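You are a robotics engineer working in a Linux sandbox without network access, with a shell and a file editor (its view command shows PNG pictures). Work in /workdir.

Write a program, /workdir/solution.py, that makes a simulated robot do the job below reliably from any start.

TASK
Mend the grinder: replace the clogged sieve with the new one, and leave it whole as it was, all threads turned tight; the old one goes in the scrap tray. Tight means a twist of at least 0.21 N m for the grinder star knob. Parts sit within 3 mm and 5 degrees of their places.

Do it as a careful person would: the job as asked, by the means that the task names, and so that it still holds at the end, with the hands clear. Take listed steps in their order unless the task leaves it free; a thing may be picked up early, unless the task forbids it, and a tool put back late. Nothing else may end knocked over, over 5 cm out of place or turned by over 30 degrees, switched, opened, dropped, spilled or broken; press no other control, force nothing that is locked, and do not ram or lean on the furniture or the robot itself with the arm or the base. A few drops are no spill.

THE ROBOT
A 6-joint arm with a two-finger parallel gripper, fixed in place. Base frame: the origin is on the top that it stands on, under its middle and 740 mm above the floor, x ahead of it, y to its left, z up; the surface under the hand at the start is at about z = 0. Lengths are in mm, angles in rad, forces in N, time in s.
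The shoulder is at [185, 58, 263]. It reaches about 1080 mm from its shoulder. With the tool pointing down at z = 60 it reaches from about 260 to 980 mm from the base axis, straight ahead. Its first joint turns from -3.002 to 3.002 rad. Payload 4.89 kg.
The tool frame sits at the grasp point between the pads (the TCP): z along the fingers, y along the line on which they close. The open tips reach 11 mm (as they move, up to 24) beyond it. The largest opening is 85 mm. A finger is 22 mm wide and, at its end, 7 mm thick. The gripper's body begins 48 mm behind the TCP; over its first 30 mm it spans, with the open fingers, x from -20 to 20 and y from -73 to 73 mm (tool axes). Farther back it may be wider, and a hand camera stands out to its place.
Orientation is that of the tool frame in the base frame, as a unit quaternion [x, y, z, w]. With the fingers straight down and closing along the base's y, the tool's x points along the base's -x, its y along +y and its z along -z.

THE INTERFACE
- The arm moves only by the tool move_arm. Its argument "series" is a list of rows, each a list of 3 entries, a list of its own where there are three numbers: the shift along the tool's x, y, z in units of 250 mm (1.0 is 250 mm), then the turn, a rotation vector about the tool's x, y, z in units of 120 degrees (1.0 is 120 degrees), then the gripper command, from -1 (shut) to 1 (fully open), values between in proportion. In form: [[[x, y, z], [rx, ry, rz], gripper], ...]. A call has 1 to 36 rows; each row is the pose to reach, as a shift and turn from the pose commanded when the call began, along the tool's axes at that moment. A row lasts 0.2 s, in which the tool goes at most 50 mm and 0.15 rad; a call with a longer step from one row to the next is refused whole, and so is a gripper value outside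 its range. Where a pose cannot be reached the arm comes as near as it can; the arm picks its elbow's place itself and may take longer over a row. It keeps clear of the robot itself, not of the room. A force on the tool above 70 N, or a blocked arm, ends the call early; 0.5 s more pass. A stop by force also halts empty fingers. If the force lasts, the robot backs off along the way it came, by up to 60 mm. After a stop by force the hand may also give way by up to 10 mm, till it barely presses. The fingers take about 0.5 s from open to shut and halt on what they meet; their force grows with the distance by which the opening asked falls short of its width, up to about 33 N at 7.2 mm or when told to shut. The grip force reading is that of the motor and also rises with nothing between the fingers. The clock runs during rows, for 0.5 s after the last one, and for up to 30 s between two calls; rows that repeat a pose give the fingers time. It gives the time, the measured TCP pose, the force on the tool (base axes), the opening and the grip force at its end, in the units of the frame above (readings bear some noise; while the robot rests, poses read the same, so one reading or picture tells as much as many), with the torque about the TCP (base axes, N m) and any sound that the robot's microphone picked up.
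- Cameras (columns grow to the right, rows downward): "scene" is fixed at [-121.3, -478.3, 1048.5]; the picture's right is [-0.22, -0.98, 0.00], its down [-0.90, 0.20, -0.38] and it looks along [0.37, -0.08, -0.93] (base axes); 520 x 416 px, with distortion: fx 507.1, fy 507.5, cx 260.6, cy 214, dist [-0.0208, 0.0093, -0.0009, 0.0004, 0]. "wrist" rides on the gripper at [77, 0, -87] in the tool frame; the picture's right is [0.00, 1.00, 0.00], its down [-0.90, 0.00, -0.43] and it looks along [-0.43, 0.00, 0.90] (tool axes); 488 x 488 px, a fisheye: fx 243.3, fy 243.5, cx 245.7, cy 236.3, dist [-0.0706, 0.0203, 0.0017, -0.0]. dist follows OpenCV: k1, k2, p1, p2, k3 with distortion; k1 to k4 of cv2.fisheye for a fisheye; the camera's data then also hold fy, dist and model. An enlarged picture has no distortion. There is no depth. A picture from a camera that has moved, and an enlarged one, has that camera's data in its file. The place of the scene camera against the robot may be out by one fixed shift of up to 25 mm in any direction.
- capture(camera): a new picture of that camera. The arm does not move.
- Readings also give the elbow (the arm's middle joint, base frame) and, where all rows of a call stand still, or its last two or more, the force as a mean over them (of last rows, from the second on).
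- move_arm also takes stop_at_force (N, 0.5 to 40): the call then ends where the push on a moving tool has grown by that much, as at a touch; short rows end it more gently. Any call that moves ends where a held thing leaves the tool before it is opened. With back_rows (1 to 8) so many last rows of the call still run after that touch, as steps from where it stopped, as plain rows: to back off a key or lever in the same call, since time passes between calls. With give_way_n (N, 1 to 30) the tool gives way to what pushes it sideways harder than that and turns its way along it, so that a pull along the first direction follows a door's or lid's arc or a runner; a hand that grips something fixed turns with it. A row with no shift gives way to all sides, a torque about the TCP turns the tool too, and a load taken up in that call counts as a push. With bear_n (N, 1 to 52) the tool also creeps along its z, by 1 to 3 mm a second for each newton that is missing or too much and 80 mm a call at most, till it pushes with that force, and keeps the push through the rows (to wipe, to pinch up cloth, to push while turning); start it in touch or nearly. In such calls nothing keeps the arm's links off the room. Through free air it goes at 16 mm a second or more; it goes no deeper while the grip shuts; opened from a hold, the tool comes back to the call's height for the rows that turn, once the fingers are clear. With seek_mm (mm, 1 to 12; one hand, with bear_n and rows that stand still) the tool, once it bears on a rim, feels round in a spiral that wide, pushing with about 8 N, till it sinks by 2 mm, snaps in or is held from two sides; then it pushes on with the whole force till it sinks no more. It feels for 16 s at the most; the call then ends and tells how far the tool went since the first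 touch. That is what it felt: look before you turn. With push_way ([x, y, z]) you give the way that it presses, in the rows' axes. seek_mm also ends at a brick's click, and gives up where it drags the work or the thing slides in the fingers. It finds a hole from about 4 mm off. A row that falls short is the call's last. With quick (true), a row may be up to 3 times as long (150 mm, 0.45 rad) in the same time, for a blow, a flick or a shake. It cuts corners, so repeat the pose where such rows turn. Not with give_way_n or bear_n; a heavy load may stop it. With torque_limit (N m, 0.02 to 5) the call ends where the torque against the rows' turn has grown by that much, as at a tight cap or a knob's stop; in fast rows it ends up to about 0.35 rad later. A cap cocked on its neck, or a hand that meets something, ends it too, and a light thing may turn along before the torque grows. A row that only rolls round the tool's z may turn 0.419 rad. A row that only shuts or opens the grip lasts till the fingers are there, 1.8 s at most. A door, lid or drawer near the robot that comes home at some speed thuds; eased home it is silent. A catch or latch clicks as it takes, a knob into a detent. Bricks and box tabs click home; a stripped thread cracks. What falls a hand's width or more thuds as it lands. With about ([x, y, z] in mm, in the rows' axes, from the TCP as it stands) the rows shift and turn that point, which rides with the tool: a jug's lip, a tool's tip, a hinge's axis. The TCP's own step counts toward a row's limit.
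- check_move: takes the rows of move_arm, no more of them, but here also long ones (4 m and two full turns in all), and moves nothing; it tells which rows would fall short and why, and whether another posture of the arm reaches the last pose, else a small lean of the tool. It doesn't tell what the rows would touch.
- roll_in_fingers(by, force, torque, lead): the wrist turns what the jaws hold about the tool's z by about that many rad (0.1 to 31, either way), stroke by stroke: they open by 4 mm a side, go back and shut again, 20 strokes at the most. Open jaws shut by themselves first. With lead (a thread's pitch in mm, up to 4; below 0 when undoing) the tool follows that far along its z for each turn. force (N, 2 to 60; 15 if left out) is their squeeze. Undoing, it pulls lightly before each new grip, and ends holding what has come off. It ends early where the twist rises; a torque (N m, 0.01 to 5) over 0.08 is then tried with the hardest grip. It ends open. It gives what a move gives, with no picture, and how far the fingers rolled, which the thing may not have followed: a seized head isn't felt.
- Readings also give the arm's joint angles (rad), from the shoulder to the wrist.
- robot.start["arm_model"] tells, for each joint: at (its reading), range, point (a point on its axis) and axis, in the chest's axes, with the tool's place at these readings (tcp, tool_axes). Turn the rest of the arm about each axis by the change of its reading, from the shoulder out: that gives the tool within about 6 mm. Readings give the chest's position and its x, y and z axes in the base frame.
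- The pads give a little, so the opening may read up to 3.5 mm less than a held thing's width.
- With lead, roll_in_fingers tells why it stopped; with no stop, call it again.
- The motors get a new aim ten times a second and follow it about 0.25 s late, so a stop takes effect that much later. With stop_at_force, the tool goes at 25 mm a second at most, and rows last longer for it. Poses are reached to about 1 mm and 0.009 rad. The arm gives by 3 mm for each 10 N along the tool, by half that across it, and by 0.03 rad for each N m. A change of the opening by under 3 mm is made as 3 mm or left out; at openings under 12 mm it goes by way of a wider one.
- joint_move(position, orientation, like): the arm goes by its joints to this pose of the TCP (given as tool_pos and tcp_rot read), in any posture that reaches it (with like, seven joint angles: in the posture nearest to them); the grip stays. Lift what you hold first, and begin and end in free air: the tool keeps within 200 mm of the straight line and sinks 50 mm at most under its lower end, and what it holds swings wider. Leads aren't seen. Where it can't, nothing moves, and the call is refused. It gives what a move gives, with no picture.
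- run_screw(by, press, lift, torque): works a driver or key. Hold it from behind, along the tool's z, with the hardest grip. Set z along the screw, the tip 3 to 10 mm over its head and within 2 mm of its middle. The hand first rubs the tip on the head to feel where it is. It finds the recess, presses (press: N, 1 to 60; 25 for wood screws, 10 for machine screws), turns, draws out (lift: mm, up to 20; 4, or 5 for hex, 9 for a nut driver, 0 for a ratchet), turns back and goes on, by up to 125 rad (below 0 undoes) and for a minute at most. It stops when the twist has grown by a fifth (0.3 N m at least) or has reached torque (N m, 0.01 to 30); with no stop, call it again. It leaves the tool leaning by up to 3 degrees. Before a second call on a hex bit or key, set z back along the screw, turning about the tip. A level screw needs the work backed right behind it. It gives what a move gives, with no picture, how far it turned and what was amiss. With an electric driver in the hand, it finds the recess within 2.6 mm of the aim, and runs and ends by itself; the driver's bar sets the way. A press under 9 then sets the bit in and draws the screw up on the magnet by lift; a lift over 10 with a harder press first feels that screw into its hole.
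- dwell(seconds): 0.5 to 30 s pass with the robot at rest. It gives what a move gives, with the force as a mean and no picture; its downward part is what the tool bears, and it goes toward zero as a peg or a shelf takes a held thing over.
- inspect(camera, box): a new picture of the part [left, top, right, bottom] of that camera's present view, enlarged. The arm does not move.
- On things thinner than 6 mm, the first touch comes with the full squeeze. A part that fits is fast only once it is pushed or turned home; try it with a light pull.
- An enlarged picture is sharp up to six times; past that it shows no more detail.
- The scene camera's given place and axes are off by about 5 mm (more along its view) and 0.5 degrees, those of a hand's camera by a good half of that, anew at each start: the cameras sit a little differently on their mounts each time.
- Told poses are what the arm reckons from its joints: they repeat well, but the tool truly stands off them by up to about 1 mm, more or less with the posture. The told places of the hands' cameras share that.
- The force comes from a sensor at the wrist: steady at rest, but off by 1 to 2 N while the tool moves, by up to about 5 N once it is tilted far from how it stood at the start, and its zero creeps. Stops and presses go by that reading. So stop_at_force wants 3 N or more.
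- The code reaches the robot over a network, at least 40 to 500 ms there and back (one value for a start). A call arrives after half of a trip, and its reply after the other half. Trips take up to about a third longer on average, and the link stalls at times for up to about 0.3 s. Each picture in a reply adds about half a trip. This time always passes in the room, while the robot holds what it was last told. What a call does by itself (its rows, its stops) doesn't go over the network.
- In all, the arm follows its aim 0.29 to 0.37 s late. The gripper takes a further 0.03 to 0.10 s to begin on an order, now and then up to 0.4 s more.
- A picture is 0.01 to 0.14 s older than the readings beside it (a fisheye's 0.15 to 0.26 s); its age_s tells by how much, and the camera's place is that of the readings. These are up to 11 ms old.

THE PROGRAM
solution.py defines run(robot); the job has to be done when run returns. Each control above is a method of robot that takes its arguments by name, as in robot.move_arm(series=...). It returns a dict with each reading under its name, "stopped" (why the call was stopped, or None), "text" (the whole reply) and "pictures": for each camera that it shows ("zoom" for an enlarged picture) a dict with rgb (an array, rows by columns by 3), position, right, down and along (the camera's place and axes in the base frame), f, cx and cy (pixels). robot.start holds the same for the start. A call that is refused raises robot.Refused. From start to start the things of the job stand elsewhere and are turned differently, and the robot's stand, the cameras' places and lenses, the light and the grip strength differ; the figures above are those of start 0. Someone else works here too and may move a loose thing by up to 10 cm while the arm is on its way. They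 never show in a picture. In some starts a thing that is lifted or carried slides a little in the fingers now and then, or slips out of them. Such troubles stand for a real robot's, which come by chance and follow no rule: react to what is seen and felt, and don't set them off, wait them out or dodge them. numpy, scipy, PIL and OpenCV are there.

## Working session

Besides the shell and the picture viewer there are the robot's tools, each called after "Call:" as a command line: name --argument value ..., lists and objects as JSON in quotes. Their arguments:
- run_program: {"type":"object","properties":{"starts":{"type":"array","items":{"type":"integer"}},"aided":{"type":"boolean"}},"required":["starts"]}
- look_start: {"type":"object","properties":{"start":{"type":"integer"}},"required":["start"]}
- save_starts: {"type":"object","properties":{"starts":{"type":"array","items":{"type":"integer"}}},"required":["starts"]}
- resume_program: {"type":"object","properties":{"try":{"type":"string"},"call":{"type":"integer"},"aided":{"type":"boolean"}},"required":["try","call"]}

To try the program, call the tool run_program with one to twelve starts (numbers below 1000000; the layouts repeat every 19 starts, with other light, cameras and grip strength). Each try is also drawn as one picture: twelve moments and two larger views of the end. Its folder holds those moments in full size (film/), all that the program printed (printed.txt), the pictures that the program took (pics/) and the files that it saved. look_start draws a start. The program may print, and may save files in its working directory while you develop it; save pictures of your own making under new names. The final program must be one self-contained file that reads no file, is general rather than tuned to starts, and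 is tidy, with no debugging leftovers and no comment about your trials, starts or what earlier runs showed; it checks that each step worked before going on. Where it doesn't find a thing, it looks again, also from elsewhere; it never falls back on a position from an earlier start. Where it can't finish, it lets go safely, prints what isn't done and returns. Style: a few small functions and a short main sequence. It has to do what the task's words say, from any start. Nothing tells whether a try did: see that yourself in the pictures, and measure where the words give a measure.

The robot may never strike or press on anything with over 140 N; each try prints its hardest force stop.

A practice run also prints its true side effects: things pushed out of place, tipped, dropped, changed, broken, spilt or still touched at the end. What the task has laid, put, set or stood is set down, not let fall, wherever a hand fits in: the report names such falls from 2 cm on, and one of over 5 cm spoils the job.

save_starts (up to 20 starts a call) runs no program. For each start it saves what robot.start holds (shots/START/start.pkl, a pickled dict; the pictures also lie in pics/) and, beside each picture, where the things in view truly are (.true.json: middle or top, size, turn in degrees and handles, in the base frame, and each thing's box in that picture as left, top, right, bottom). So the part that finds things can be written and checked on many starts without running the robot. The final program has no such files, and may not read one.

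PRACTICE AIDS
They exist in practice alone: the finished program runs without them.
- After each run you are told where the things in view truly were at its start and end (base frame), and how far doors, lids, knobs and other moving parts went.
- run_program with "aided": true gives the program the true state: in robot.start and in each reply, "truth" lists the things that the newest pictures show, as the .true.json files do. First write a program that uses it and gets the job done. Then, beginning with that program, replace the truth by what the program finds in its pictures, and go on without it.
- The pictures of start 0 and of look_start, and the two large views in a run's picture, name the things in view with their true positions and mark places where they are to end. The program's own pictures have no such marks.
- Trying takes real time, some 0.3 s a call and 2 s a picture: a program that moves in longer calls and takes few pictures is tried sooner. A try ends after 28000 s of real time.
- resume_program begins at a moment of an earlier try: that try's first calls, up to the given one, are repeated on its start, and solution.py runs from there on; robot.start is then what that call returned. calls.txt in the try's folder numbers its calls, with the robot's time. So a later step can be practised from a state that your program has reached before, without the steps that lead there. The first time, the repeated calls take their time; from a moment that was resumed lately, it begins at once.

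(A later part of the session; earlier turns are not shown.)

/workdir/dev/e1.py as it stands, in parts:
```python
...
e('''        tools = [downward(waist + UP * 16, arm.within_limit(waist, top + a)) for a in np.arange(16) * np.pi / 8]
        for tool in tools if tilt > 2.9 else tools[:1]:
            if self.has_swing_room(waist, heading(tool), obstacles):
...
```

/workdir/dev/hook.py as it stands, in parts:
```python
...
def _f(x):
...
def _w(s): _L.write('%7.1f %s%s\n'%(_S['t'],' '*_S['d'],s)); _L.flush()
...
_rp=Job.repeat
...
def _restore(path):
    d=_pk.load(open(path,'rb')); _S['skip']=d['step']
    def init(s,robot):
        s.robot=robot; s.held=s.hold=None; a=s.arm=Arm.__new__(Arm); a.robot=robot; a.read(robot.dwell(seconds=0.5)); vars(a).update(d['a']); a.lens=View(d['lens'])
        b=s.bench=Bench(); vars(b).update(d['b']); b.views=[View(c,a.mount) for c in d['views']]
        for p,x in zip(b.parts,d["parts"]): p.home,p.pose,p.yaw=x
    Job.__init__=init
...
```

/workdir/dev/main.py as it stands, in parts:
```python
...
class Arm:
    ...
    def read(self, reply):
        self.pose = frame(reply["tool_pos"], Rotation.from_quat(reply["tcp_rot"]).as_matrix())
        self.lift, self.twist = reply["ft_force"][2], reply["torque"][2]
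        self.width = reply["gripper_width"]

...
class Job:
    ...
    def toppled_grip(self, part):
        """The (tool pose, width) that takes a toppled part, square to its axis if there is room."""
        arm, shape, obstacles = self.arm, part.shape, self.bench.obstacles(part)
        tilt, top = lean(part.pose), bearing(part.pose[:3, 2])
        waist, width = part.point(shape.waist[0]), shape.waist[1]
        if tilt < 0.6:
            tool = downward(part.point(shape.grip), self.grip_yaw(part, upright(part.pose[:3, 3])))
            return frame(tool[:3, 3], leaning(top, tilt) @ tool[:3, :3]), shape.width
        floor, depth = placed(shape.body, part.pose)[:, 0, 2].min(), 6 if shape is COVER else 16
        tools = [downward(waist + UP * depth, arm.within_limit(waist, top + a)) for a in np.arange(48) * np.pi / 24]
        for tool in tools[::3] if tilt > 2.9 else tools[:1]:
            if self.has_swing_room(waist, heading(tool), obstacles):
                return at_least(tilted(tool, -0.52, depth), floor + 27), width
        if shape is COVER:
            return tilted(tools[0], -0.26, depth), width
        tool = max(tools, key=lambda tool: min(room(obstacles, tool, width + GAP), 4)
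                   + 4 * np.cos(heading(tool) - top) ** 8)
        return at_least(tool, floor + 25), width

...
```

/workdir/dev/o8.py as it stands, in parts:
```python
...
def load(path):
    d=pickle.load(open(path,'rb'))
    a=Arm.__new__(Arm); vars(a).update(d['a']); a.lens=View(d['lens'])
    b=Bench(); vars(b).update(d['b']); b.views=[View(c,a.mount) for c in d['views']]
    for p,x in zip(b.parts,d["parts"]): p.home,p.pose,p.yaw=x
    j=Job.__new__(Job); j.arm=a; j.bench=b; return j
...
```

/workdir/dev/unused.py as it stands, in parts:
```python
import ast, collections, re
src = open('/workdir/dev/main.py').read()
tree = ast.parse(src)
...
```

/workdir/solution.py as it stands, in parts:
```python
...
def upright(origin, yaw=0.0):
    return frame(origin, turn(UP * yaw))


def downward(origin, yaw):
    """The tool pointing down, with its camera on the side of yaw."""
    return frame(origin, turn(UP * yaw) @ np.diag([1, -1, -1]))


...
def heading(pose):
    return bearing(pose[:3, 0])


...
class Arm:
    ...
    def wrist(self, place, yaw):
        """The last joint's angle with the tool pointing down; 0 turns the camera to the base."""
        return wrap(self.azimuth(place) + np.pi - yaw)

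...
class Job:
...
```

```bash
cd /workdir/runs/047_start186; ls pics | grep png | awk -F_ '{print $1"_"$2}' | tr '\n' ' ' | cut -c1-3000; echo; grep -E "capture|inspect" calls.txt | awk '$2>1250 && $2<2600 {printf "%s:%s:%s ", $1,$2,substr($4,1,1)}'; echo; grep -c -E "capture|inspect" calls.txt; cat pics/$(ls pics | grep zoom.json | tail -1)
```

```text
000_scene.png 000_wrist.png 001_scene.png 007_wrist.png 013_wrist.png 019_wrist.png 025_wrist.png 031_zoom.png 035_zoom.png 041_zoom.png 045_zoom.png 051_zoom.png 055_zoom.png 063_wrist.png 068_wrist.png 073_wrist.png 079_zoom.png 085_zoom.png 091_zoom.png 1021_wrist.png 1025_wrist.png 1029_wrist.png 1034_zoom.png 1039_zoom.png 1044_zoom.png 1083_wrist.png 1087_wrist.png 1091_wrist.png 1096_zoom.png 1101_zoom.png 1106_zoom.png 1116_wrist.png 1120_wrist.png 1124_wrist.png 1130_wrist.png 1135_wrist.png 1139_wrist.png 1144_zoom.png 1149_zoom.png 1154_zoom.png 1185_wrist.png 1189_wrist.png 1194_wrist.png 1199_zoom.png 1204_zoom.png 1209_zoom.png 1235_wrist.png 1239_wrist.png 1243_wrist.png 1248_zoom.png 1253_zoom.png 1258_zoom.png 1286_wrist.png 1290_wrist.png 1294_wrist.png 1299_zoom.png 1304_zoom.png 1309_zoom.png 1314_zoom.png 1332_zoom.png 1347_zoom.png 136_wrist.png 1384_zoom.png 1390_wrist.png 1394_wrist.png 1398_wrist.png 1403_zoom.png 140_wrist.png 1417_zoom.png 1429_zoom.png 145_wrist.png 1466_zoom.png 1472_wrist.png 1476_wrist.png 1480_wrist.png 1485_zoom.png 1494_zoom.png 1505_zoom.png 151_zoom.png 1542_zoom.png 167_zoom.png 172_zoom.png 205_wrist.png 209_wrist.png 214_wrist.png 220_zoom.png 241_zoom.png 246_zoom.png 277_wrist.png 282_wrist.png 286_wrist.png 292_zoom.png 310_zoom.png 315_zoom.png 321_wrist.png 325_wrist.png 329_wrist.png 336_zoom.png 350_zoom.png 356_zoom.png 362_wrist.png 366_wrist.png 370_wrist.png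 376_zoom.png 396_zoom.png 402_wrist.png 406_wrist.png 410_wrist.png 415_wrist.png 420_zoom.png 437_wrist.png 442_wrist.png 446_wrist.png 450_wrist.png 455_zoom.png 461_wrist.png 465_wrist.png 469_wrist.png 475_zoom.png 487_zoom.png 502_zoom.png 508_wrist.png 513_wrist.png 517_wrist.png 522_zoom.png 535_zoom.png 547_zoom.png 554_wrist.png 558_wrist.png 562_wrist.png 567_zoom.png 576_zoom.png 587_zoom.png 594_wrist.png 598_wrist.png 602_wrist.png 607_zoom.png 629_wrist.png 634_wrist.png 638_wrist.png 644_wrist.png 648_wrist.png 652_wrist.png 657_zoom.png 662_zoom.png 667_zoom.png 673_zoom.png 678_zoom.png 683_zoom.png 688_zoom.png 693_zoom.png 698_zoom.png 704_zoom.png 709_zoom.png 714_zoom.png 719_zoom.png 724_zoom.png 729_zoom.png 765_wrist.png 769_wrist.png 773_wrist.png 779_zoom.png 784_zoom.png 789_zoom.png 820_wrist.png 825_wrist.png 829_wrist.png 834_zoom.png 839_zoom.png 844_zoom.png 874_wrist.png 878_wrist.png 882_wrist.png 887_zoom.png 892_zoom.png 897_zoom.png 952_wrist.png 956_wrist.png 960_wrist.png 965_zoom.png 970_zoom.png 975_zoom.png 

610:1254.4:i 615:1284.9:i 620:1292.8:i 625:1300.7:i 630:1327.2:i 635:1334.4:i 640:1341.4:i 645:1374.6:i 650:1382.6:i 655:1390.0:i 660:1418.1:i 665:1425.7:i 670:1433.3:i 705:1508.4:c 709:1515.3:c 713:1522.2:c 718:1528.3:i 723:1536.2:i 728:1544.1:i 759:1605.8:c 763:1612.7:c 767:1619.6:c 772:1625.6:i 777:1633.5:i 782:1641.4:i 811:1698.3:c 815:1705.2:c 819:1712.0:c 824:1718.3:i 829:1726.3:i 834:1734.2:i 888:1804.0:c 892:1810.9:c 896:1817.8:c 901:1824.2:i 906:1832.1:i 911:1840.1:i 956:1899.5:c 960:1906.4:c 964:1913.2:c 969:1919.4:i 974:1927.2:i 979:1935.3:i 1017:1994.9:c 1021:2001.8:c 1025:2008.6:c 1030:2018.8:i 1035:2026.6:i 1040:2034.4:i 1050:2063.6:c 1054:2070.4:c 1058:2077.3:c 1064:2083.7:c 1068:2090.5:c 1072:2097.4:c 1077:2107.5:i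 1082:2115.4:i 1087:2123.0:i 1118:2188.2:c 1122:2195.1:c 1126:2201.9:c 1131:2207.8:i 1136:2215.8:i 1141:2223.7:i 1167:2280.4:c 1171:2287.3:c 1175:2294.0:c 1180:2299.9:i 1185:2308.0:i 1190:2315.9:i 1217:2370.8:c 1221:2377.7:c 1225:2384.6:c 1230:2390.4:i 1235:2398.3:i 1240:2406.2:i 1245:2434.3:i 1262:2462.1:i 1277:2480.7:i 
180
{"position": [839.4, -105.6, 208.1], "right": [-0.9529, -0.3035, -0.0022], "down": [-0.2748, 0.8595, 0.4309], "along": [-0.129, 0.4112, -0.9024], "f": 1016.1, "cx": 247.0, "cy": 327.6, "age_s": 0.253}
```

```bash
cd /workdir/runs/047_start186; python3 - <<'EOF'
import glob, cv2, numpy as np, json
fs=sorted(glob.glob('pics/*_zoom.png'), key=lambda f:int(f.split('/')[1].split('_')[0]))
fs=[f for f in fs if 607<=int(f.split('/')[1].split('_')[0])<=1320]
T=[]
for f in fs:
    im=cv2.resize(cv2.imread(f),(160,160),interpolation=cv2.INTER_AREA)
    j=json.load(open(f.replace('.png','.json')))
    cv2.putText(im,f.split('/')[1].split('_')[0]+' %d %d'%tuple(j['position'][:2]),(2,12),0,0.4,(0,255,255),1)
    T.append(im)
while len(T)%9: T.append(T[0]*0)
cv2.imwrite('/workdir/dev/a.png',np.vstack([np.hstack(T[i:i+9]) for i in range(0,len(T),9)]))
print(len(fs))
EOF
```

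```text
47
```

View /workdir/dev/a.png

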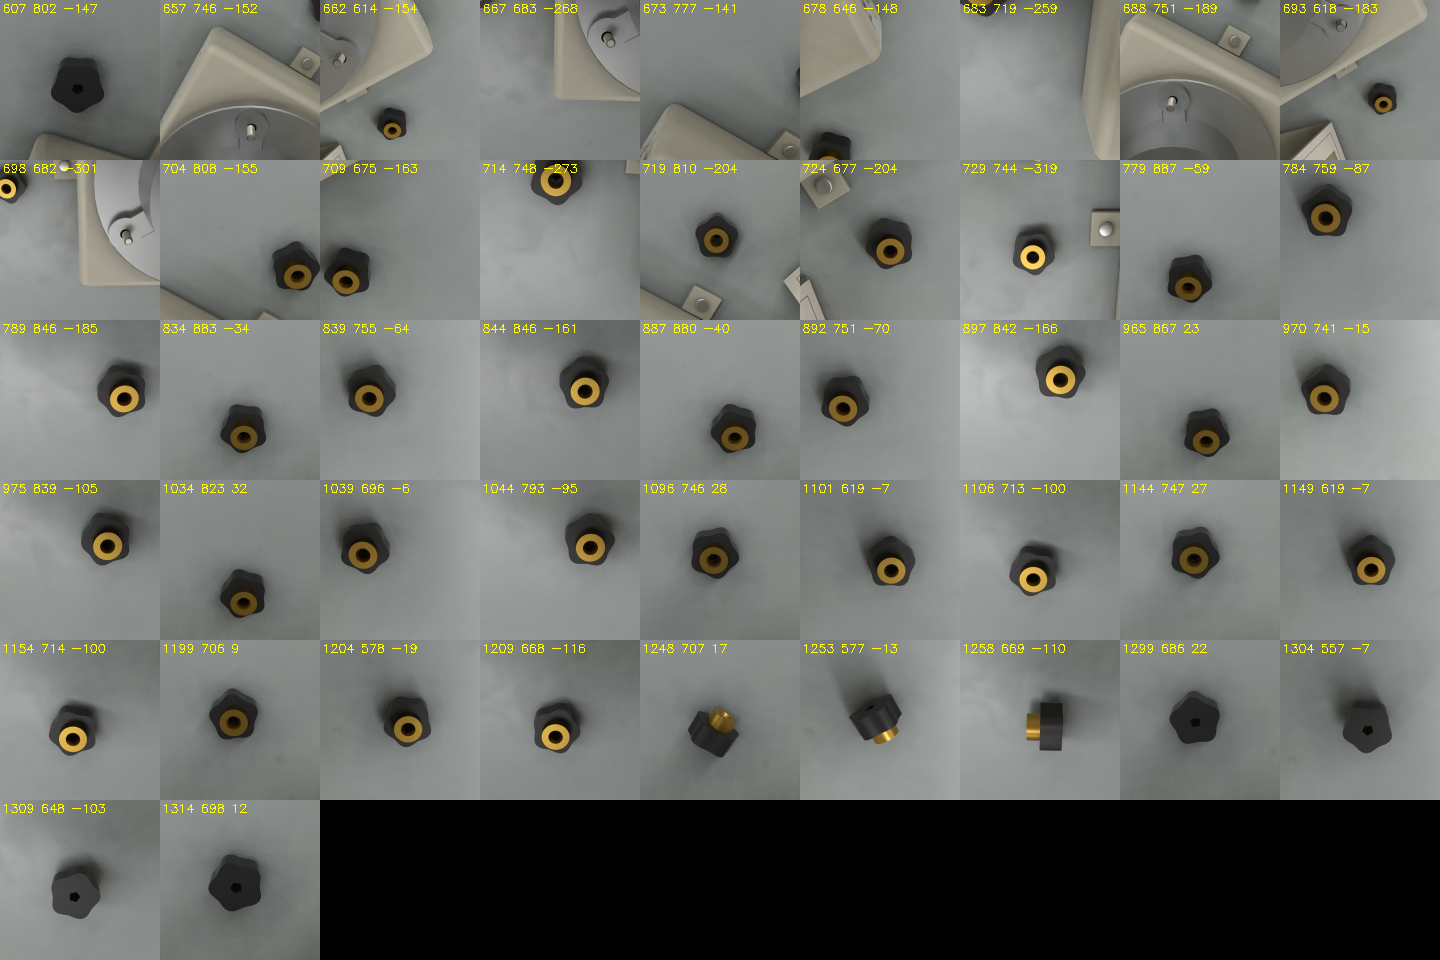

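```bash
cd /workdir; cat dev/b.sh; cat dev/f.sh; cat > dev/x_nodwell.py <<'EOF'

def _repeat2(s,step,*pp):
    b,a=s.bench,s.arm; _S['step']=_S.get('step',-1)+1
    if b.views:
        _pk.dump(dict(step=_S['step'],b={k:getattr(b,k) for k in('grinder','axis','berth','tray','places','bare','once_bare')},views=[v.camera for v in b.views],parts=[(p.home,p.pose,p.yaw) for p in b.parts],
          a={k:getattr(a,k) for k in('aim','plumb','opening','pivot','offset','lens_pose','mount')},lens=a.lens.camera),open('state%d.pkl'%_S['calls'],'wb'))
        _w('STATE %d step %d %s %s'%(_S['calls'],_S['step'],step.__name__,pp and pp[0].name))
    return _rp(s,step,*pp)
Job.repeat=_repeat2
EOF
sh dev/b.sh dev/x_nodwell.py; tail -5 solution.py | cut -c1-100
```

```text
#!/bin/sh
cd /workdir/dev; cat main.py hook.py $1 > ../solution.py; python3 -m py_compile ../solution.py
#!/bin/sh
grep -v "check \|hover refused\|= search\|= refine\|settle\|STATE\|dwel\|! \(set_down\|take_off\|fit\|insert\|scrap\|fasten\|stand_up\|pick\)" | cut -c1-${1:-190}
def run(robot):
    t0=_tm.time()
    try: _run(_Spy(robot))
    except Exception: _w(_tb.format_exc()); print(_tb.format_exc()[-400:])
    print('end',_S['t'],'calls',_S['calls'],'real',int(_tm.time()-t0))cat: dev/x_nodwell.py: No such file or directory
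```

```bash
cd /workdir; sh dev/b.sh x_nodwell.py; tail -3 solution.py | cut -c1-100
```

```text
        _w('STATE %d step %d %s %s'%(_S['calls'],_S['step'],step.__name__,pp and pp[0].name))
    return _rp(s,step,*pp)
Job.repeat=_repeat2
```

Call:
run_program --starts '[186,190,194]' --aided true

```text
start 186: the program ran to its end; ended at 1865 s after 801 calls; force stops 0; side effects: none; picture: runs/048_start186/film.png
truly, at the start (base frame, mm): new sieve middle [809.0, -212.0, 17.0], turned -12.0 degrees; grinder cover middle [590.0, -268.0, 128.0], turned -180.0 degrees; grinder star knob middle [590.0, -323.0, 101.0], turned -180.0 degrees; grinder star knob middle [651.0, -218.0, 101.0], turned -180.0 degrees; grinder star knob middle [529.0, -218.0, 101.0], turned -180.0 degrees; scrap tray top [330.0, -248.0, 4.0], turned -180.0 degrees; scrap tray middle [330.0, -248.0, 14.0], turned -180.0 degrees
truly, at the end (base frame, mm): feed throat middle [591.0, -253.0, 124.0], turned 180.0 degrees; grinder cover middle [590.0, -268.0, 128.0], turned -180.0 degrees; grinder star knob middle [590.0, -323.0, 100.0], turned -83.0 degrees; grinder star knob middle [651.0, -218.0, 100.0], turned -135.0 degrees; grinder star knob middle [529.0, -218.0, 100.0], turned -101.0 degrees; clogged sieve middle [330.0, -248.0, 21.0], turned -180.0 degrees; scrap tray top [330.0, -248.0, 4.0], turned -180.0 degrees; scrap tray middle [330.0, -248.0, 14.0], turned -180.0 degrees
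The grinder is mended.
end 1865.3 calls 801 real 730

start 190: the program ran to its end; ended at 1845 s after 822 calls; force stops 0; side effects: none; picture: runs/048_start190/film.png
truly, at the start (base frame, mm): new sieve middle [400.0, -652.0, 17.0], turned 114.0 degrees; grinder cover middle [268.0, -610.0, 128.0], turned -90.0 degrees; grinder star knob middle [323.0, -610.0, 101.0], turned -90.0 degrees; grinder star knob middle [218.0, -549.0, 101.0], turned -90.0 degrees; grinder star knob middle [218.0, -671.0, 101.0], turned -90.0 degrees; scrap tray top [248.0, -870.0, 4.0], turned -90.0 degrees; leaflet middle [474.0, -296.0, 133.0], turned -97.0 degrees
truly, at the end (base frame, mm): feed throat middle [253.0, -611.0, 124.0], turned -90.0 degrees; grinder cover middle [268.0, -610.0, 128.0], turned -90.0 degrees; grinder star knob middle [323.0, -610.0, 100.0], turned -31.0 degrees; grinder star knob middle [218.0, -549.0, 100.0], turned -16.0 degrees; grinder star knob middle [218.0, -671.0, 100.0], turned -10.0 degrees; clogged sieve middle [247.0, -869.0, 21.0], turned -89.0 degrees; scrap tray top [248.0, -870.0, 4.0], turned -90.0 degrees; scrap tray middle [248.0, -870.0, 14.0], turned -90.0 degrees
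The grinder is mended.
end 1844.7 calls 822 real 737

start 194: the program ran to its end; ended at 1926 s after 806 calls; force stops 0; side effects: none; picture: runs/048_start194/film.png
truly, at the start (base frame, mm): new sieve middle [221.0, -400.0, 17.0], turned 174.0 degrees; feed throat middle [253.0, -610.0, 124.0], turned -90.0 degrees; grinder cover middle [268.0, -610.0, 128.0], turned -90.0 degrees; grinder star knob middle [323.0, -610.0, 101.0], turned -90.0 degrees; grinder star knob middle [218.0, -549.0, 101.0], turned -90.0 degrees; grinder star knob middle [218.0, -671.0, 101.0], turned -90.0 degrees; scrap tray top [248.0, -870.0, 4.0], turned -90.0 degrees; leaflet middle [535.0, -351.0, 133.0], turned -91.0 degrees
truly, at the end (base frame, mm): feed throat middle [253.0, -610.0, 124.0], turned -90.0 degrees; grinder cover middle [268.0, -610.0, 128.0], turned -90.0 degrees; grinder star knob middle [323.0, -610.0, 100.0], turned -73.0 degrees; grinder star knob middle [218.0, -549.0, 100.0], turned -66.0 degrees; grinder star knob middle [218.0, -671.0, 100.0], turned -26.0 degrees; clogged sieve middle [248.0, -871.0, 21.0], turned -90.0 degrees; scrap tray top [248.0, -870.0, 4.0], turned -90.0 degrees; scrap tray middle [248.0, -870.0, 14.0], turned -90.0 degrees
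The grinder is mended.
end 1925.9 calls 806 real 759
```

```bash
cd /workdir; grep STATE runs/048_start186/log.txt; cat > dev/x_r186.py <<'EOF'

_restore('/workdir/runs/048_start186/state%s.pkl' % [l.split()[2] for l in open('/workdir/runs/048_start186/log.txt') if 'STATE' in l and 'fasten star knob 1' in l][0])
_i0=Job.__init__
def _i1(s,robot):
    _i0(s,robot); s.arm.aim=s.arm.plumb=downward(s.arm.pose[:3,3],heading(s.arm.pose)); s.arm.opening=85
    k=s.bench.knobs[0]; k.before=s.bench.views; k.pose=upright([740,-262,0])
Job.__init__=_i1
_su=Job.stand_up
class _Done(Exception): pass
def _su1(s,p):
    _su(s,p); raise _Done()
Job.stand_up=_su1
_hs=Job.has_swing_room
def _hs1(s,place,yaw,obst):
    r=_hs(s,place,yaw,obst)
    if r: _w('swing room at %s yaw %.0f wrist %.2f'%(_f(np.round(place)),np.degrees(yaw),s.arm.wrist(place,yaw)))
    return r
Job.has_swing_room=_hs1
EOF
sh dev/b.sh x_r186.py; grep -n "Job.repeat\|job.repeat" solution.py
```

```text
   98.5 STATE 69 step 2 take_off star knob 1
  299.9 STATE 130 step 3 take_off star knob 2
  503.3 STATE 192 step 4 take_off star knob 3
  711.0 STATE 259 step 5 take_off cover
  780.7 STATE 303 step 6 take_off feed throat
  843.6 STATE 345 step 7 scrap clogged sieve
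  946.2 STATE 407 step 8 fit new sieve
 1011.2 STATE 450 step 9 fit feed throat
 1077.4 STATE 495 step 10 fit cover
 1147.7 STATE 540 step 11 fasten star knob 1
 1390.7 STATE 629 step 12 fasten star knob 2
 1612.9 STATE 704 step 13 fasten star knob 3
1295:        job.repeat(job.measure)
1296:        job.repeat(job.hunt, bench.new)
1298:            job.repeat(*steps[0])
1354:_rp=Job.repeat
1364:Job.repeat=_repeat
```

Call:
resume_program --try "047_start186" --call 670 --aided true

```text
start 186: the program ran to its end; ended at 1912 s after 264 calls; force stops 0; side effects: none; picture: runs/049_start186/film.png
truly, at the start (base frame, mm): new sieve middle [809.0, -212.0, 17.0], turned -12.0 degrees; grinder cover middle [590.0, -268.0, 128.0], turned -180.0 degrees; grinder star knob middle [590.0, -323.0, 101.0], turned -180.0 degrees; grinder star knob middle [651.0, -218.0, 101.0], turned -180.0 degrees; grinder star knob middle [529.0, -218.0, 101.0], turned -180.0 degrees; scrap tray top [330.0, -248.0, 4.0], turned -180.0 degrees; scrap tray middle [330.0, -248.0, 14.0], turned -180.0 degrees
truly, at the end (base frame, mm): grinder cover middle [591.0, -268.0, 128.0], turned -180.0 degrees; grinder star knob middle [560.0, -422.0, 11.0], turned -68.0 degrees; grinder star knob middle [820.0, -75.0, 11.0], turned 48.0 degrees; clogged sieve middle [331.0, -248.0, 21.0], turned -179.0 degrees; scrap tray top [330.0, -248.0, 4.0], turned -180.0 degrees; leaflet middle [921.0, -445.0, 133.0], turned 165.0 degrees
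r=fn(*a,**k)
           ~~^^^^^^^^
  File "solution.py", line 1266, in fasten
    self.fit(knob)
    ~~~~~~~~^^^^^^
  File "solution.py", line 1327, in g
    try: r=fn(*a,**k)
           ~~^^^^^^^^
  File "solution.py", line 1260, in fit
    self.stand_up(part)
    ~~~~~~~~~~~~~^^^^^^
  File "solution.py", line 1435, in _su1
    _su(s,p); raise _Done()
              ^^^^^^^^^^^^^
<run_path>._Done

end 1911.8 calls 264 real 202
```

```bash
cd /workdir; cat runs/049_start186/log.txt | sh dev/f.sh 170 | grep -v "capt\|insp\|view .* truth\|Traceback\|File \|\^\^" | head -120
```

```text
 1434.6 > fasten  star knob 1@<740.0 -262.0 0.0 y0.0 l0.0>
 1434.6  > fit  star knob 1@<740.0 -262.0 0.0 y0.0 l0.0>
 1434.6   > survey 
 1454.8   > locate  star knob 1@<740.0 -262.0 0.0 y0.0 l0.0>
 1454.8    > hunt  star knob 1@<740.0 -262.0 0.0 y0.0 l0.0>
 1454.8     > survey 
 1474.8     = spot_changes [v2 v3 v4] -> [[605.728, -247.911, 80.5] [587.728, -274.911, 80.5] [575.728, -235.911, 103.5] [743.728, -241.911, 10.5] [533.728, -469.911, 10.
 1474.8     > scrutinize  star knob 1@<740.0 -262.0 0.0 y0.0 l0.0> [743.728, -241.911, 10.5]
 1499.7      = spot_lying [v11 v12 v13] -> [0.90 <748.7 -237.8 21.5 y99.4 l0.6>] (15s)
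 1499.7     = scrutinize  -> [0.90 <748.7 -237.8 21.5 y99.4 l0.6>]
 1499.7   > stand_up  star knob 1@<748.7 -237.8 21.5 y99.4 l0.6>
 1499.7    > tip  star knob 1@<748.7 -237.8 21.5 y99.4 l0.6>
 1499.7     > toppled_grip  star knob 1@<748.7 -237.8 21.5 y99.4 l0.6>
 1499.7     = toppled_grip  -> [<748.8 -237.8 25.3 y37.0 l0.0> 30]
 1499.7     > righting_place  star knob 1@<748.7 -237.8 21.5 y99.4 l0.6>
 1499.7      swing room at [821.0, -94.0, 0.0] yaw -117 wrist -1.40
 1499.7     = righting_place  -> [[820.728, -93.911, 0.0] -2.04]
 1528.1     #59 move  p[748.4, -237.6, 236.4] F[1.1, -0.3, 1.7] T0.04 w42.5  
 1535.2     #60 move {'stop_at_force': 8} p[749.1, -237.9, 85.9] F[-0.3, -1.3, 2.7] T0.02 w42.5  
 1538.5     #61 move {'stop_at_force': 6} p[748.8, -237.4, 24.9] F[-0.1, -0.7, 0.9] T0.04 w42.5  
 1538.5     > grip  star knob 1@<748.7 -237.8 21.5 y99.4 l0.6>
 1540.5      #62 move  p[748.9, -237.4, 25.1] F[0.0, -0.6, 1.4] T0.03 w30.3  
 1542.7     #63 move {'stop_at_force': 20} p[748.7, -237.3, 55.2] F[0.1, -0.4, 0.7] T0.01 w30.3  
 1544.0     #65 move {'stop_at_force': 20} p[748.7, -237.3, 55.1] F[0.3, -0.3, 0.9] T0.01 w30.3  
 1544.0     > carry  star knob 1@<748.7 -237.8 21.5 y99.4 l0.6> <827.0 -81.5 53.0 y-116.9 l0.0> 41
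 1558.1     #69 move {'stop_at_force': 4} p[827.0, -81.3, 26.0] F[0.4, -0.3, 7.0] T0.02 w30.3 stopped in row 2: the force on the tool changed by as much a 
 1558.1     > let_go 
 1559.5      #70 move  p[827.0, -81.3, 25.9] F[0.5, -0.1, 6.0] T0.02 w38.4  
 1564.5     #73 move {'stop_at_force': 20} p[846.5, -42.6, 111.1] F[1.5, -1.1, 0.8] T0.00 w38.4  
 1564.5    > locate  star knob 1@<821.3 -91.9 2.0 y-41.6 l0.0>
 1564.5     > hunt  star knob 1@<821.3 -91.9 2.0 y-41.6 l0.0>
 1564.5      > survey 
 1567.7       #75 move  p[846.7, -42.2, 234.8] F[0.4, -0.6, 1.0] T0.02 w85.3  
 1586.0      = spot_changes [v10 v9 v8] -> [[812.728, -103.911, 10.5] [734.728, -247.911, 10.5] [839.728, -85.911, 10.5] [785.728, -121.911, 10.5] [815.728, -136.911, 10.
 1586.0      > scrutinize  star knob 1@<821.3 -91.9 2.0 y-41.6 l0.0> [812.728, -103.911, 10.5]
 1608.0       = spot_lying [v17 v18 v19] -> [0.90 <819.5 -100.1 20.9 y91.2 l0.1>] (15s)
 1608.0      = scrutinize  -> [0.90 <819.5 -100.1 20.9 y91.2 l0.1>]
 1608.0    > tip  star knob 1@<819.5 -100.1 20.9 y91.2 l0.1>
 1608.0     > toppled_grip  star knob 1@<819.5 -100.1 20.9 y91.2 l0.1>
 1608.0     = toppled_grip  -> [<819.5 -100.1 24.9 y15.2 l0.0> 30]
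 1608.0     > righting_place  star knob 1@<819.5 -100.1 20.9 y91.2 l0.1>
 1608.0      swing room at [821.0, -104.0, 0.0] yaw -118 wrist -1.40
 1608.0     = righting_place  -> [[820.728, -103.911, 0.0] -2.05]
 1636.5     #111 move  p[819.5, -99.7, 85.4] F[0.8, -1.1, 1.5] T0.04 w42.2  
 1637.7     #112 move {'stop_at_force': 8} p[819.5, -99.7, 85.4] F[0.5, -1.4, 1.5] T0.04 w42.2  
 1641.0     #113 move {'stop_at_force': 6} p[819.2, -99.7, 25.4] F[0.8, -0.9, 1.0] T0.01 w42.2  
 1641.0     > grip  star knob 1@<819.5 -100.1 20.9 y91.2 l0.1>
 1642.4      #114 move  p[819.2, -99.7, 25.5] F[0.8, -1.2, 1.2] T0.03 w30.9  
 1644.6     #115 move {'stop_at_force': 20} p[818.9, -99.4, 54.8] F[0.8, -0.4, 0.3] T0.01 w30.9  
 1646.0     #117 move {'stop_at_force': 20} p[818.9, -99.5, 54.8] F[0.7, -0.3, 0.0] T0.01 w30.9  
 1646.0     > carry  star knob 1@<819.5 -100.1 20.9 y91.2 l0.1> <827.2 -91.6 52.6 y-117.6 l0.0> 41
 1657.6     #120 move {'stop_at_force': 4} p[826.8, -91.0, 25.5] F[0.7, -0.1, 6.6] T-0.02 w30.9 stopped in row 2: the force on the tool changed by as much a 
 1657.6     > let_go 
 1659.0      #121 move  p[826.9, -91.1, 25.5] F[0.6, -0.2, 5.7] T-0.02 w38.8  
 1663.9     #124 move {'stop_at_force': 20} p[847.4, -53.2, 110.0] F[1.4, -1.9, 1.9] T0.00 w38.8  
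 1663.9    > locate  star knob 1@<820.4 -102.6 2.0 y-34.2 l0.0>
 1663.9     > hunt  star knob 1@<820.4 -102.6 2.0 y-34.2 l0.0>
 1663.9      > survey 
 1667.1       #126 move  p[847.4, -53.3, 234.6] F[1.5, -0.3, 0.8] T0.00 w85.3  
 1685.5      = spot_changes [v14 v15 v16] -> [[812.728, -112.911, 10.5] [830.728, -85.911, 10.5] [794.728, -139.911, 10.5] [794.728, -85.911, 10.5] [830.728, -139.911, 10
 1685.5      > scrutinize  star knob 1@<820.4 -102.6 2.0 y-34.2 l0.0> [812.728, -112.911, 10.5]
 1707.2       = spot_lying [v23 v24 v25] -> [0.91 <816.3 -110.3 21.1 y-45.2 l0.2>] (13s)
 1707.2      = scrutinize  -> [0.91 <816.3 -110.3 21.1 y-45.2 l0.2>]
 1707.2    > tip  star knob 1@<816.3 -110.3 21.1 y-45.2 l0.2>
 1707.2     > toppled_grip  star knob 1@<816.3 -110.3 21.1 y-45.2 l0.2>
 1707.2      swing room at [816.0, -110.0, 7.0] yaw -113 wrist -1.50
 1707.2     = toppled_grip  -> [<813.3 -117.7 27.0 y-112.5 l150.2> 30]
 1707.2     > righting_place  star knob 1@<816.3 -110.3 21.1 y-45.2 l0.2>
 1707.2      swing room at [821.0, -114.0, 0.0] yaw -118 wrist -1.40
 1707.2     = righting_place  -> [[820.728, -113.911, 0.0] -2.07]
 1727.4     #161 move  p[801.6, -144.8, 78.8] F[0.5, -0.4, 1.8] T0.03 w42.2  
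 1729.2     #162 move {'stop_at_force': 8} p[802.1, -144.9, 79.1] F[1.0, -1.5, 0.9] T0.10 w42.2  
 1732.6     #163 move {'stop_at_force': 6} p[812.7, -117.2, 26.8] F[1.5, -1.5, 0.0] T0.14 w42.2  
 1732.6     > grip  star knob 1@<816.3 -110.3 21.1 y-45.2 l0.2>
 1733.9      #164 move  p[812.7, -117.3, 27.0] F[1.3, -1.2, -0.1] T0.12 w30.9  
 1736.1     #165 move {'stop_at_force': 20} p[812.8, -117.6, 56.7] F[1.4, -1.2, -0.1] T0.11 w30.9  
 1738.1     #167 move {'stop_at_force': 20} p[813.1, -117.5, 56.4] F[1.0, -0.4, 0.6] T0.02 w30.9  
 1738.1     > carry  star knob 1@<816.3 -110.3 21.1 y-45.2 l0.2> <827.3 -101.7 49.8 y-118.3 l0.0> 41
 1744.3     #170 move {'stop_at_force': 4} p[826.9, -101.1, 23.7] F[0.3, 0.4, 5.5] T0.02 w30.9 stopped in row 2: the force on the tool changed by as much a 
 1744.3     > let_go 
 1745.8      #171 move  p[826.9, -101.0, 23.7] F[0.2, 0.2, 4.5] T0.05 w39.4  
 1750.8     #174 move {'stop_at_force': 20} p[848.5, -63.2, 108.7] F[0.9, -1.0, 0.4] T0.00 w39.4  
 1750.8    > locate  star knob 1@<819.9 -115.9 2.0 y-27.6 l0.0>
 1750.8     > hunt  star knob 1@<819.9 -115.9 2.0 y-27.6 l0.0>
 1750.8      > survey 
 1754.1       #176 move  p[847.7, -63.3, 235.2] F[1.2, -1.0, 0.3] T0.01 w84.7  
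 1772.8      = spot_changes [v20 v21 v22] -> [[818.728, -118.911, 10.5] [788.728, -106.911, 10.5] [815.728, -85.911, 10.5] [848.728, -106.911, 10.5] [800.728, -145.911, 1
 1772.8      > scrutinize  star knob 1@<819.9 -115.9 2.0 y-27.6 l0.0> [818.728, -118.911, 10.5]
 1794.9       = spot_lying [v29 v30 v31] -> [0.80 <826.0 -108.0 15.6 y-28.2 l90.7>] (16s)
 1794.9      = scrutinize  -> [0.80 <826.0 -108.0 15.6 y-28.2 l90.7>]
 1794.9    > tip  star knob 1@<826.0 -108.0 15.6 y-28.2 l90.7>
 1794.9     > toppled_grip  star knob 1@<826.0 -108.0 15.6 y-28.2 l90.7>
 1794.9      swing room at [819.0, -121.0, 15.0] yaw -118 wrist -1.41
 1794.9     = toppled_grip  -> [<815.4 -127.8 29.4 y-118.0 l150.2> 30]
 1794.9     > righting_place  star knob 1@<826.0 -108.0 15.6 y-28.2 l90.7>
 1794.9      swing room at [821.0, -74.0, 0.0] yaw -115 wrist -1.40
 1794.9     = righting_place  -> [[820.728, -73.911, 0.0] -2.01]
 1818.7     #217 move  p[800.8, -154.4, 81.3] F[1.1, 0.1, 0.8] T0.02 w42.5  
 1820.5     #218 move {'stop_at_force': 8} p[801.1, -154.4, 81.2] F[1.2, -1.7, 0.5] T0.14 w42.5  
 1823.9     #219 move {'stop_at_force': 6} p[815.4, -127.2, 29.3] F[0.7, -1.4, 0.0] T0.09 w42.5  
 1823.9     > grip  star knob 1@<826.0 -108.0 15.6 y-28.2 l90.7>
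 1825.3      #220 move  p[815.3, -127.3, 29.4] F[0.8, -1.5, 0.7] T0.12 w30.9  
 1827.5     #221 move {'stop_at_force': 20} p[815.2, -127.6, 59.9] F[1.5, -1.6, -0.1] T0.14 w30.9  
 1829.5     #223 move {'stop_at_force': 20} p[815.4, -127.3, 59.4] F[0.9, -1.1, 0.6] T0.02 w30.9  
 1829.5     > carry  star knob 1@<826.0 -108.0 15.6 y-28.2 l90.7> <826.7 -61.4 42.1 y-115.4 l0.0> 41
 1836.4     #226 move {'stop_at_force': 4} p[826.7, -60.9, 23.2] F[0.7, -0.2, 5.9] T-0.08 w30.9 stopped in row 1: the force on the tool changed by as much a 
 1836.4     > let_go 
 1837.8      #227 move  p[826.7, -60.9, 23.1] F[0.8, -0.6, 4.8] T-0.07 w39.4  
 1842.9     #230 move {'stop_at_force': 20} p[845.1, -22.1, 107.3] F[1.0, -1.2, 1.7] T0.02 w39.4  
 1842.9    > locate  star knob 1@<821.0 -73.6 2.0 y-7.1 l0.0>
 1842.9     > hunt  star knob 1@<821.0 -73.6 2.0 y-7.1 l0.0>
 1842.9      > survey 
 1846.0       #232 move  p[845.2, -21.9, 235.1] F[1.1, -0.3, 1.5] T0.02 w85.3  
 1864.7      = spot_changes [v26 v27 v28] -> [[818.728, -121.911, 10.5] [812.728, -82.911, 10.5] [839.728, -64.911, 10.5] [782.728, -94.911, 10.5] [842.728, -97.911, 10.5
 1864.7      > scrutinize  star knob 1@<821.0 -73.6 2.0 y-7.1 l0.0> [812.728, -82.911, 10.5]
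 1886.2       = spot_lying [v35 v36 v37] -> [0.84 <821.0 -75.4 0.1 y-5.9 l0.3>] (14s)
 1886.2       > examine  star knob 1@<821.0 -75.4 0.1 y-7.1 l0.0> <821.0 -75.4 0.1 y-7.1 l0.0>
 1911.8       = examine  -> True
 1911.8      = scrutinize  -> [1.00 <821.2 -75.3 0.3 y-6.0 l0.0>]
    try: _run(_Spy(robot))
```

```bash
cd /workdir; python3 - <<'EOF'
p='dev/main.py'
s=open(p).read()
a="for tool in tools[::3] if tilt > 2.9 else tools[:1]:"
assert s.count(a)==1
s=s.replace(a,"for tool in tools if tilt > 2.9 else tools[:1]:")
open(p,'w').write(s)
EOF
sh dev/b.sh x_r186.py
```

```text
(no output)
```

Call:
resume_program --try "047_start186" --call 670 --aided false

```text
start 186: the program ran to its end; ended at 1816 s after 222 calls; force stops 0; side effects: none; picture: runs/050_start186/film.png
truly, at the start (base frame, mm): new sieve middle [809.0, -212.0, 17.0], turned -12.0 degrees; grinder cover middle [590.0, -268.0, 128.0], turned -180.0 degrees; grinder star knob middle [590.0, -323.0, 101.0], turned -180.0 degrees; grinder star knob middle [651.0, -218.0, 101.0], turned -180.0 degrees; grinder star knob middle [529.0, -218.0, 101.0], turned -180.0 degrees; scrap tray top [330.0, -248.0, 4.0], turned -180.0 degrees; scrap tray middle [330.0, -248.0, 14.0], turned -180.0 degrees
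truly, at the end (base frame, mm): grinder cover middle [591.0, -268.0, 128.0], turned -180.0 degrees; grinder star knob middle [560.0, -422.0, 11.0], turned -68.0 degrees; grinder star knob middle [810.0, -64.0, 11.0], turned -96.0 degrees; clogged sieve middle [331.0, -248.0, 21.0], turned -179.0 degrees; scrap tray top [330.0, -248.0, 4.0], turned -180.0 degrees; leaflet middle [921.0, -445.0, 133.0], turned 165.0 degrees
r=fn(*a,**k)
           ~~^^^^^^^^
  File "solution.py", line 1266, in fasten
    self.fit(knob)
    ~~~~~~~~^^^^^^
  File "solution.py", line 1327, in g
    try: r=fn(*a,**k)
           ~~^^^^^^^^
  File "solution.py", line 1260, in fit
    self.stand_up(part)
    ~~~~~~~~~~~~~^^^^^^
  File "solution.py", line 1435, in _su1
    _su(s,p); raise _Done()
              ^^^^^^^^^^^^^
<run_path>._Done

end 1815.3 calls 222 real 159
```

```bash
cd /workdir; grep -E "toppled_grip  ->|swing room|scrutinize  ->|righting_place  ->|! " runs/050_start186/log.txt | cut -c1-150
```

```text
 1499.7     = scrutinize  -> [0.88 <748.8 -237.8 21.8 y-44.7 l0.3>]
 1499.7     = toppled_grip  -> [<748.7 -237.8 25.7 y38.2 l0.0> 30]
 1499.7      swing room at [821.0, -94.0, 0.0] yaw -117 wrist -1.40
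 1499.7     = righting_place  -> [[820.728, -93.911, 0.0] -2.04]
 1609.9      = scrutinize  -> [0.91 <817.0 -104.8 21.2 y161.7 l0.5>]
 1609.9      swing room at [817.0, -105.0, 7.0] yaw -117 wrist -1.41
 1609.9     = toppled_grip  -> [<813.4 -111.9 27.1 y-117.4 l150.2> 30]
 1609.9      swing room at [821.0, -104.0, 0.0] yaw -118 wrist -1.40
 1609.9     = righting_place  -> [[820.728, -103.911, 0.0] -2.05]
 1700.5      = scrutinize  -> [0.82 <827.1 -100.8 14.9 y-25.0 l90.0>]
 1700.5      swing room at [821.0, -114.0, 15.0] yaw -115 wrist -1.46
 1700.5     = toppled_grip  -> [<817.6 -121.2 28.8 y-115.0 l150.2> 30]
 1700.5      swing room at [811.0, -64.0, 0.0] yaw -115 wrist -1.40
 1700.5     = righting_place  -> [[810.728, -63.911, 0.0] -2.01]
 1815.3      = scrutinize  -> [1.00 <810.5 -65.2 0.1 y-6.3 l0.0>]
```

```bash
cd /workdir/runs/047_start190; python3 - <<'EOF'
import glob, cv2, numpy as np, json
fs=sorted(glob.glob('pics/*_zoom.png'), key=lambda f:int(f.split('/')[1].split('_')[0]))
fs=[f for f in fs if 330<=int(f.split('/')[1].split('_')[0])<=680]
T=[]
for f in fs:
    im=cv2.resize(cv2.imread(f),(160,160),interpolation=cv2.INTER_AREA)
    j=json.load(open(f.replace('.png','.json')))
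    cv2.putText(im,f.split('/')[1].split('_')[0]+' %d %d'%tuple(j['position'][:2]),(2,12),0,0.4,(0,255,255),1)
    T.append(im)
while len(T)%8: T.append(T[0]*0)
cv2.imwrite('/workdir/dev/a.png',np.vstack([np.hstack(T[i:i+8]) for i in range(0,len(T),8)]))
print(len(fs))
EOF
```

```text
26
```

View /workdir/dev/a.png

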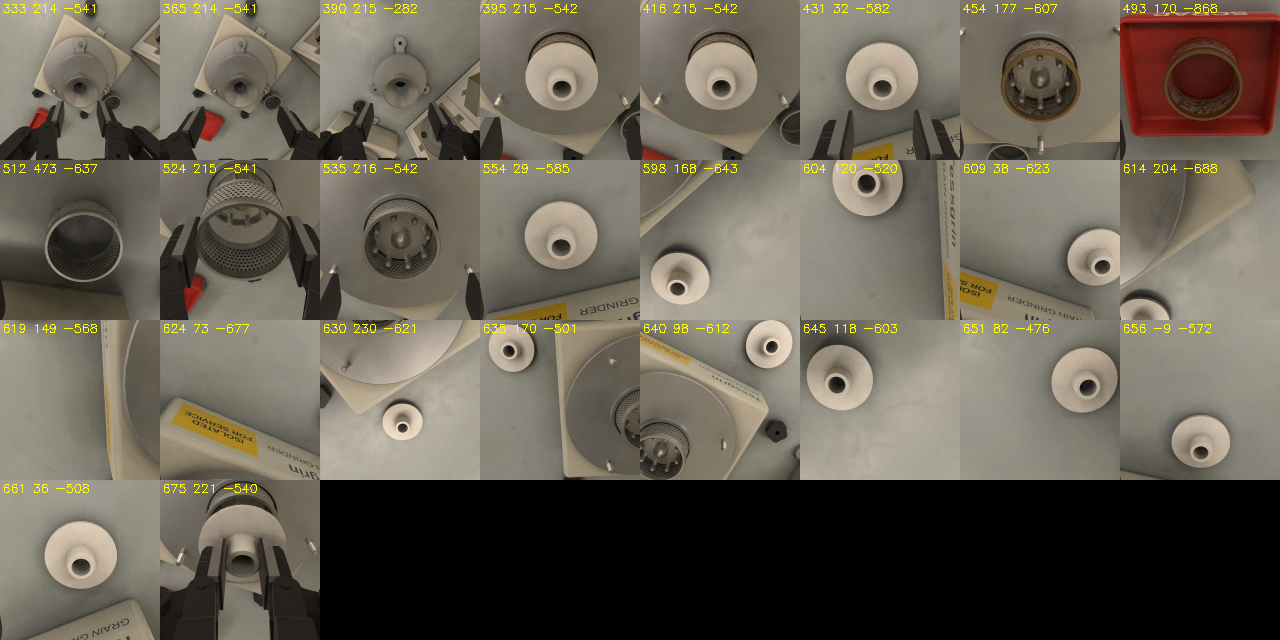

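```bash
cd /workdir; cp dev/main.py dev/main_v6.py; cp dev/main.py solution.py; python3 -c "import solution"; python3 dev/unused.py; tail -22 solution.py
```

```text
30 longest function
            if self.bench.axis is not None:
                arm.hop(arm.above(self.bench.axis, SURVEY_Z), SURVEY_Z)


def run(robot):
    job = Job(robot)
    bench = job.bench
    steps = [*[(job.take_off, part) for part in (*bench.knobs, bench.cover, bench.throat)],
             (job.scrap, bench.old),
             *[(job.fit, part) for part in (bench.new, bench.throat, bench.cover)],
             *[(job.fasten, knob) for knob in bench.knobs]]
    try:
        job.repeat(job.measure)
        job.repeat(job.hunt, bench.new)
        while steps:
            job.repeat(*steps[0])
            steps.pop(0)
        print("The grinder is mended.")
    except Failure as failure:
        print(f"Stopped because {failure}. Not done:",
              "; ".join(f"{step.__name__.replace('_', ' ')} the {part.name}" for step, part in steps))
    job.withdraw()
```

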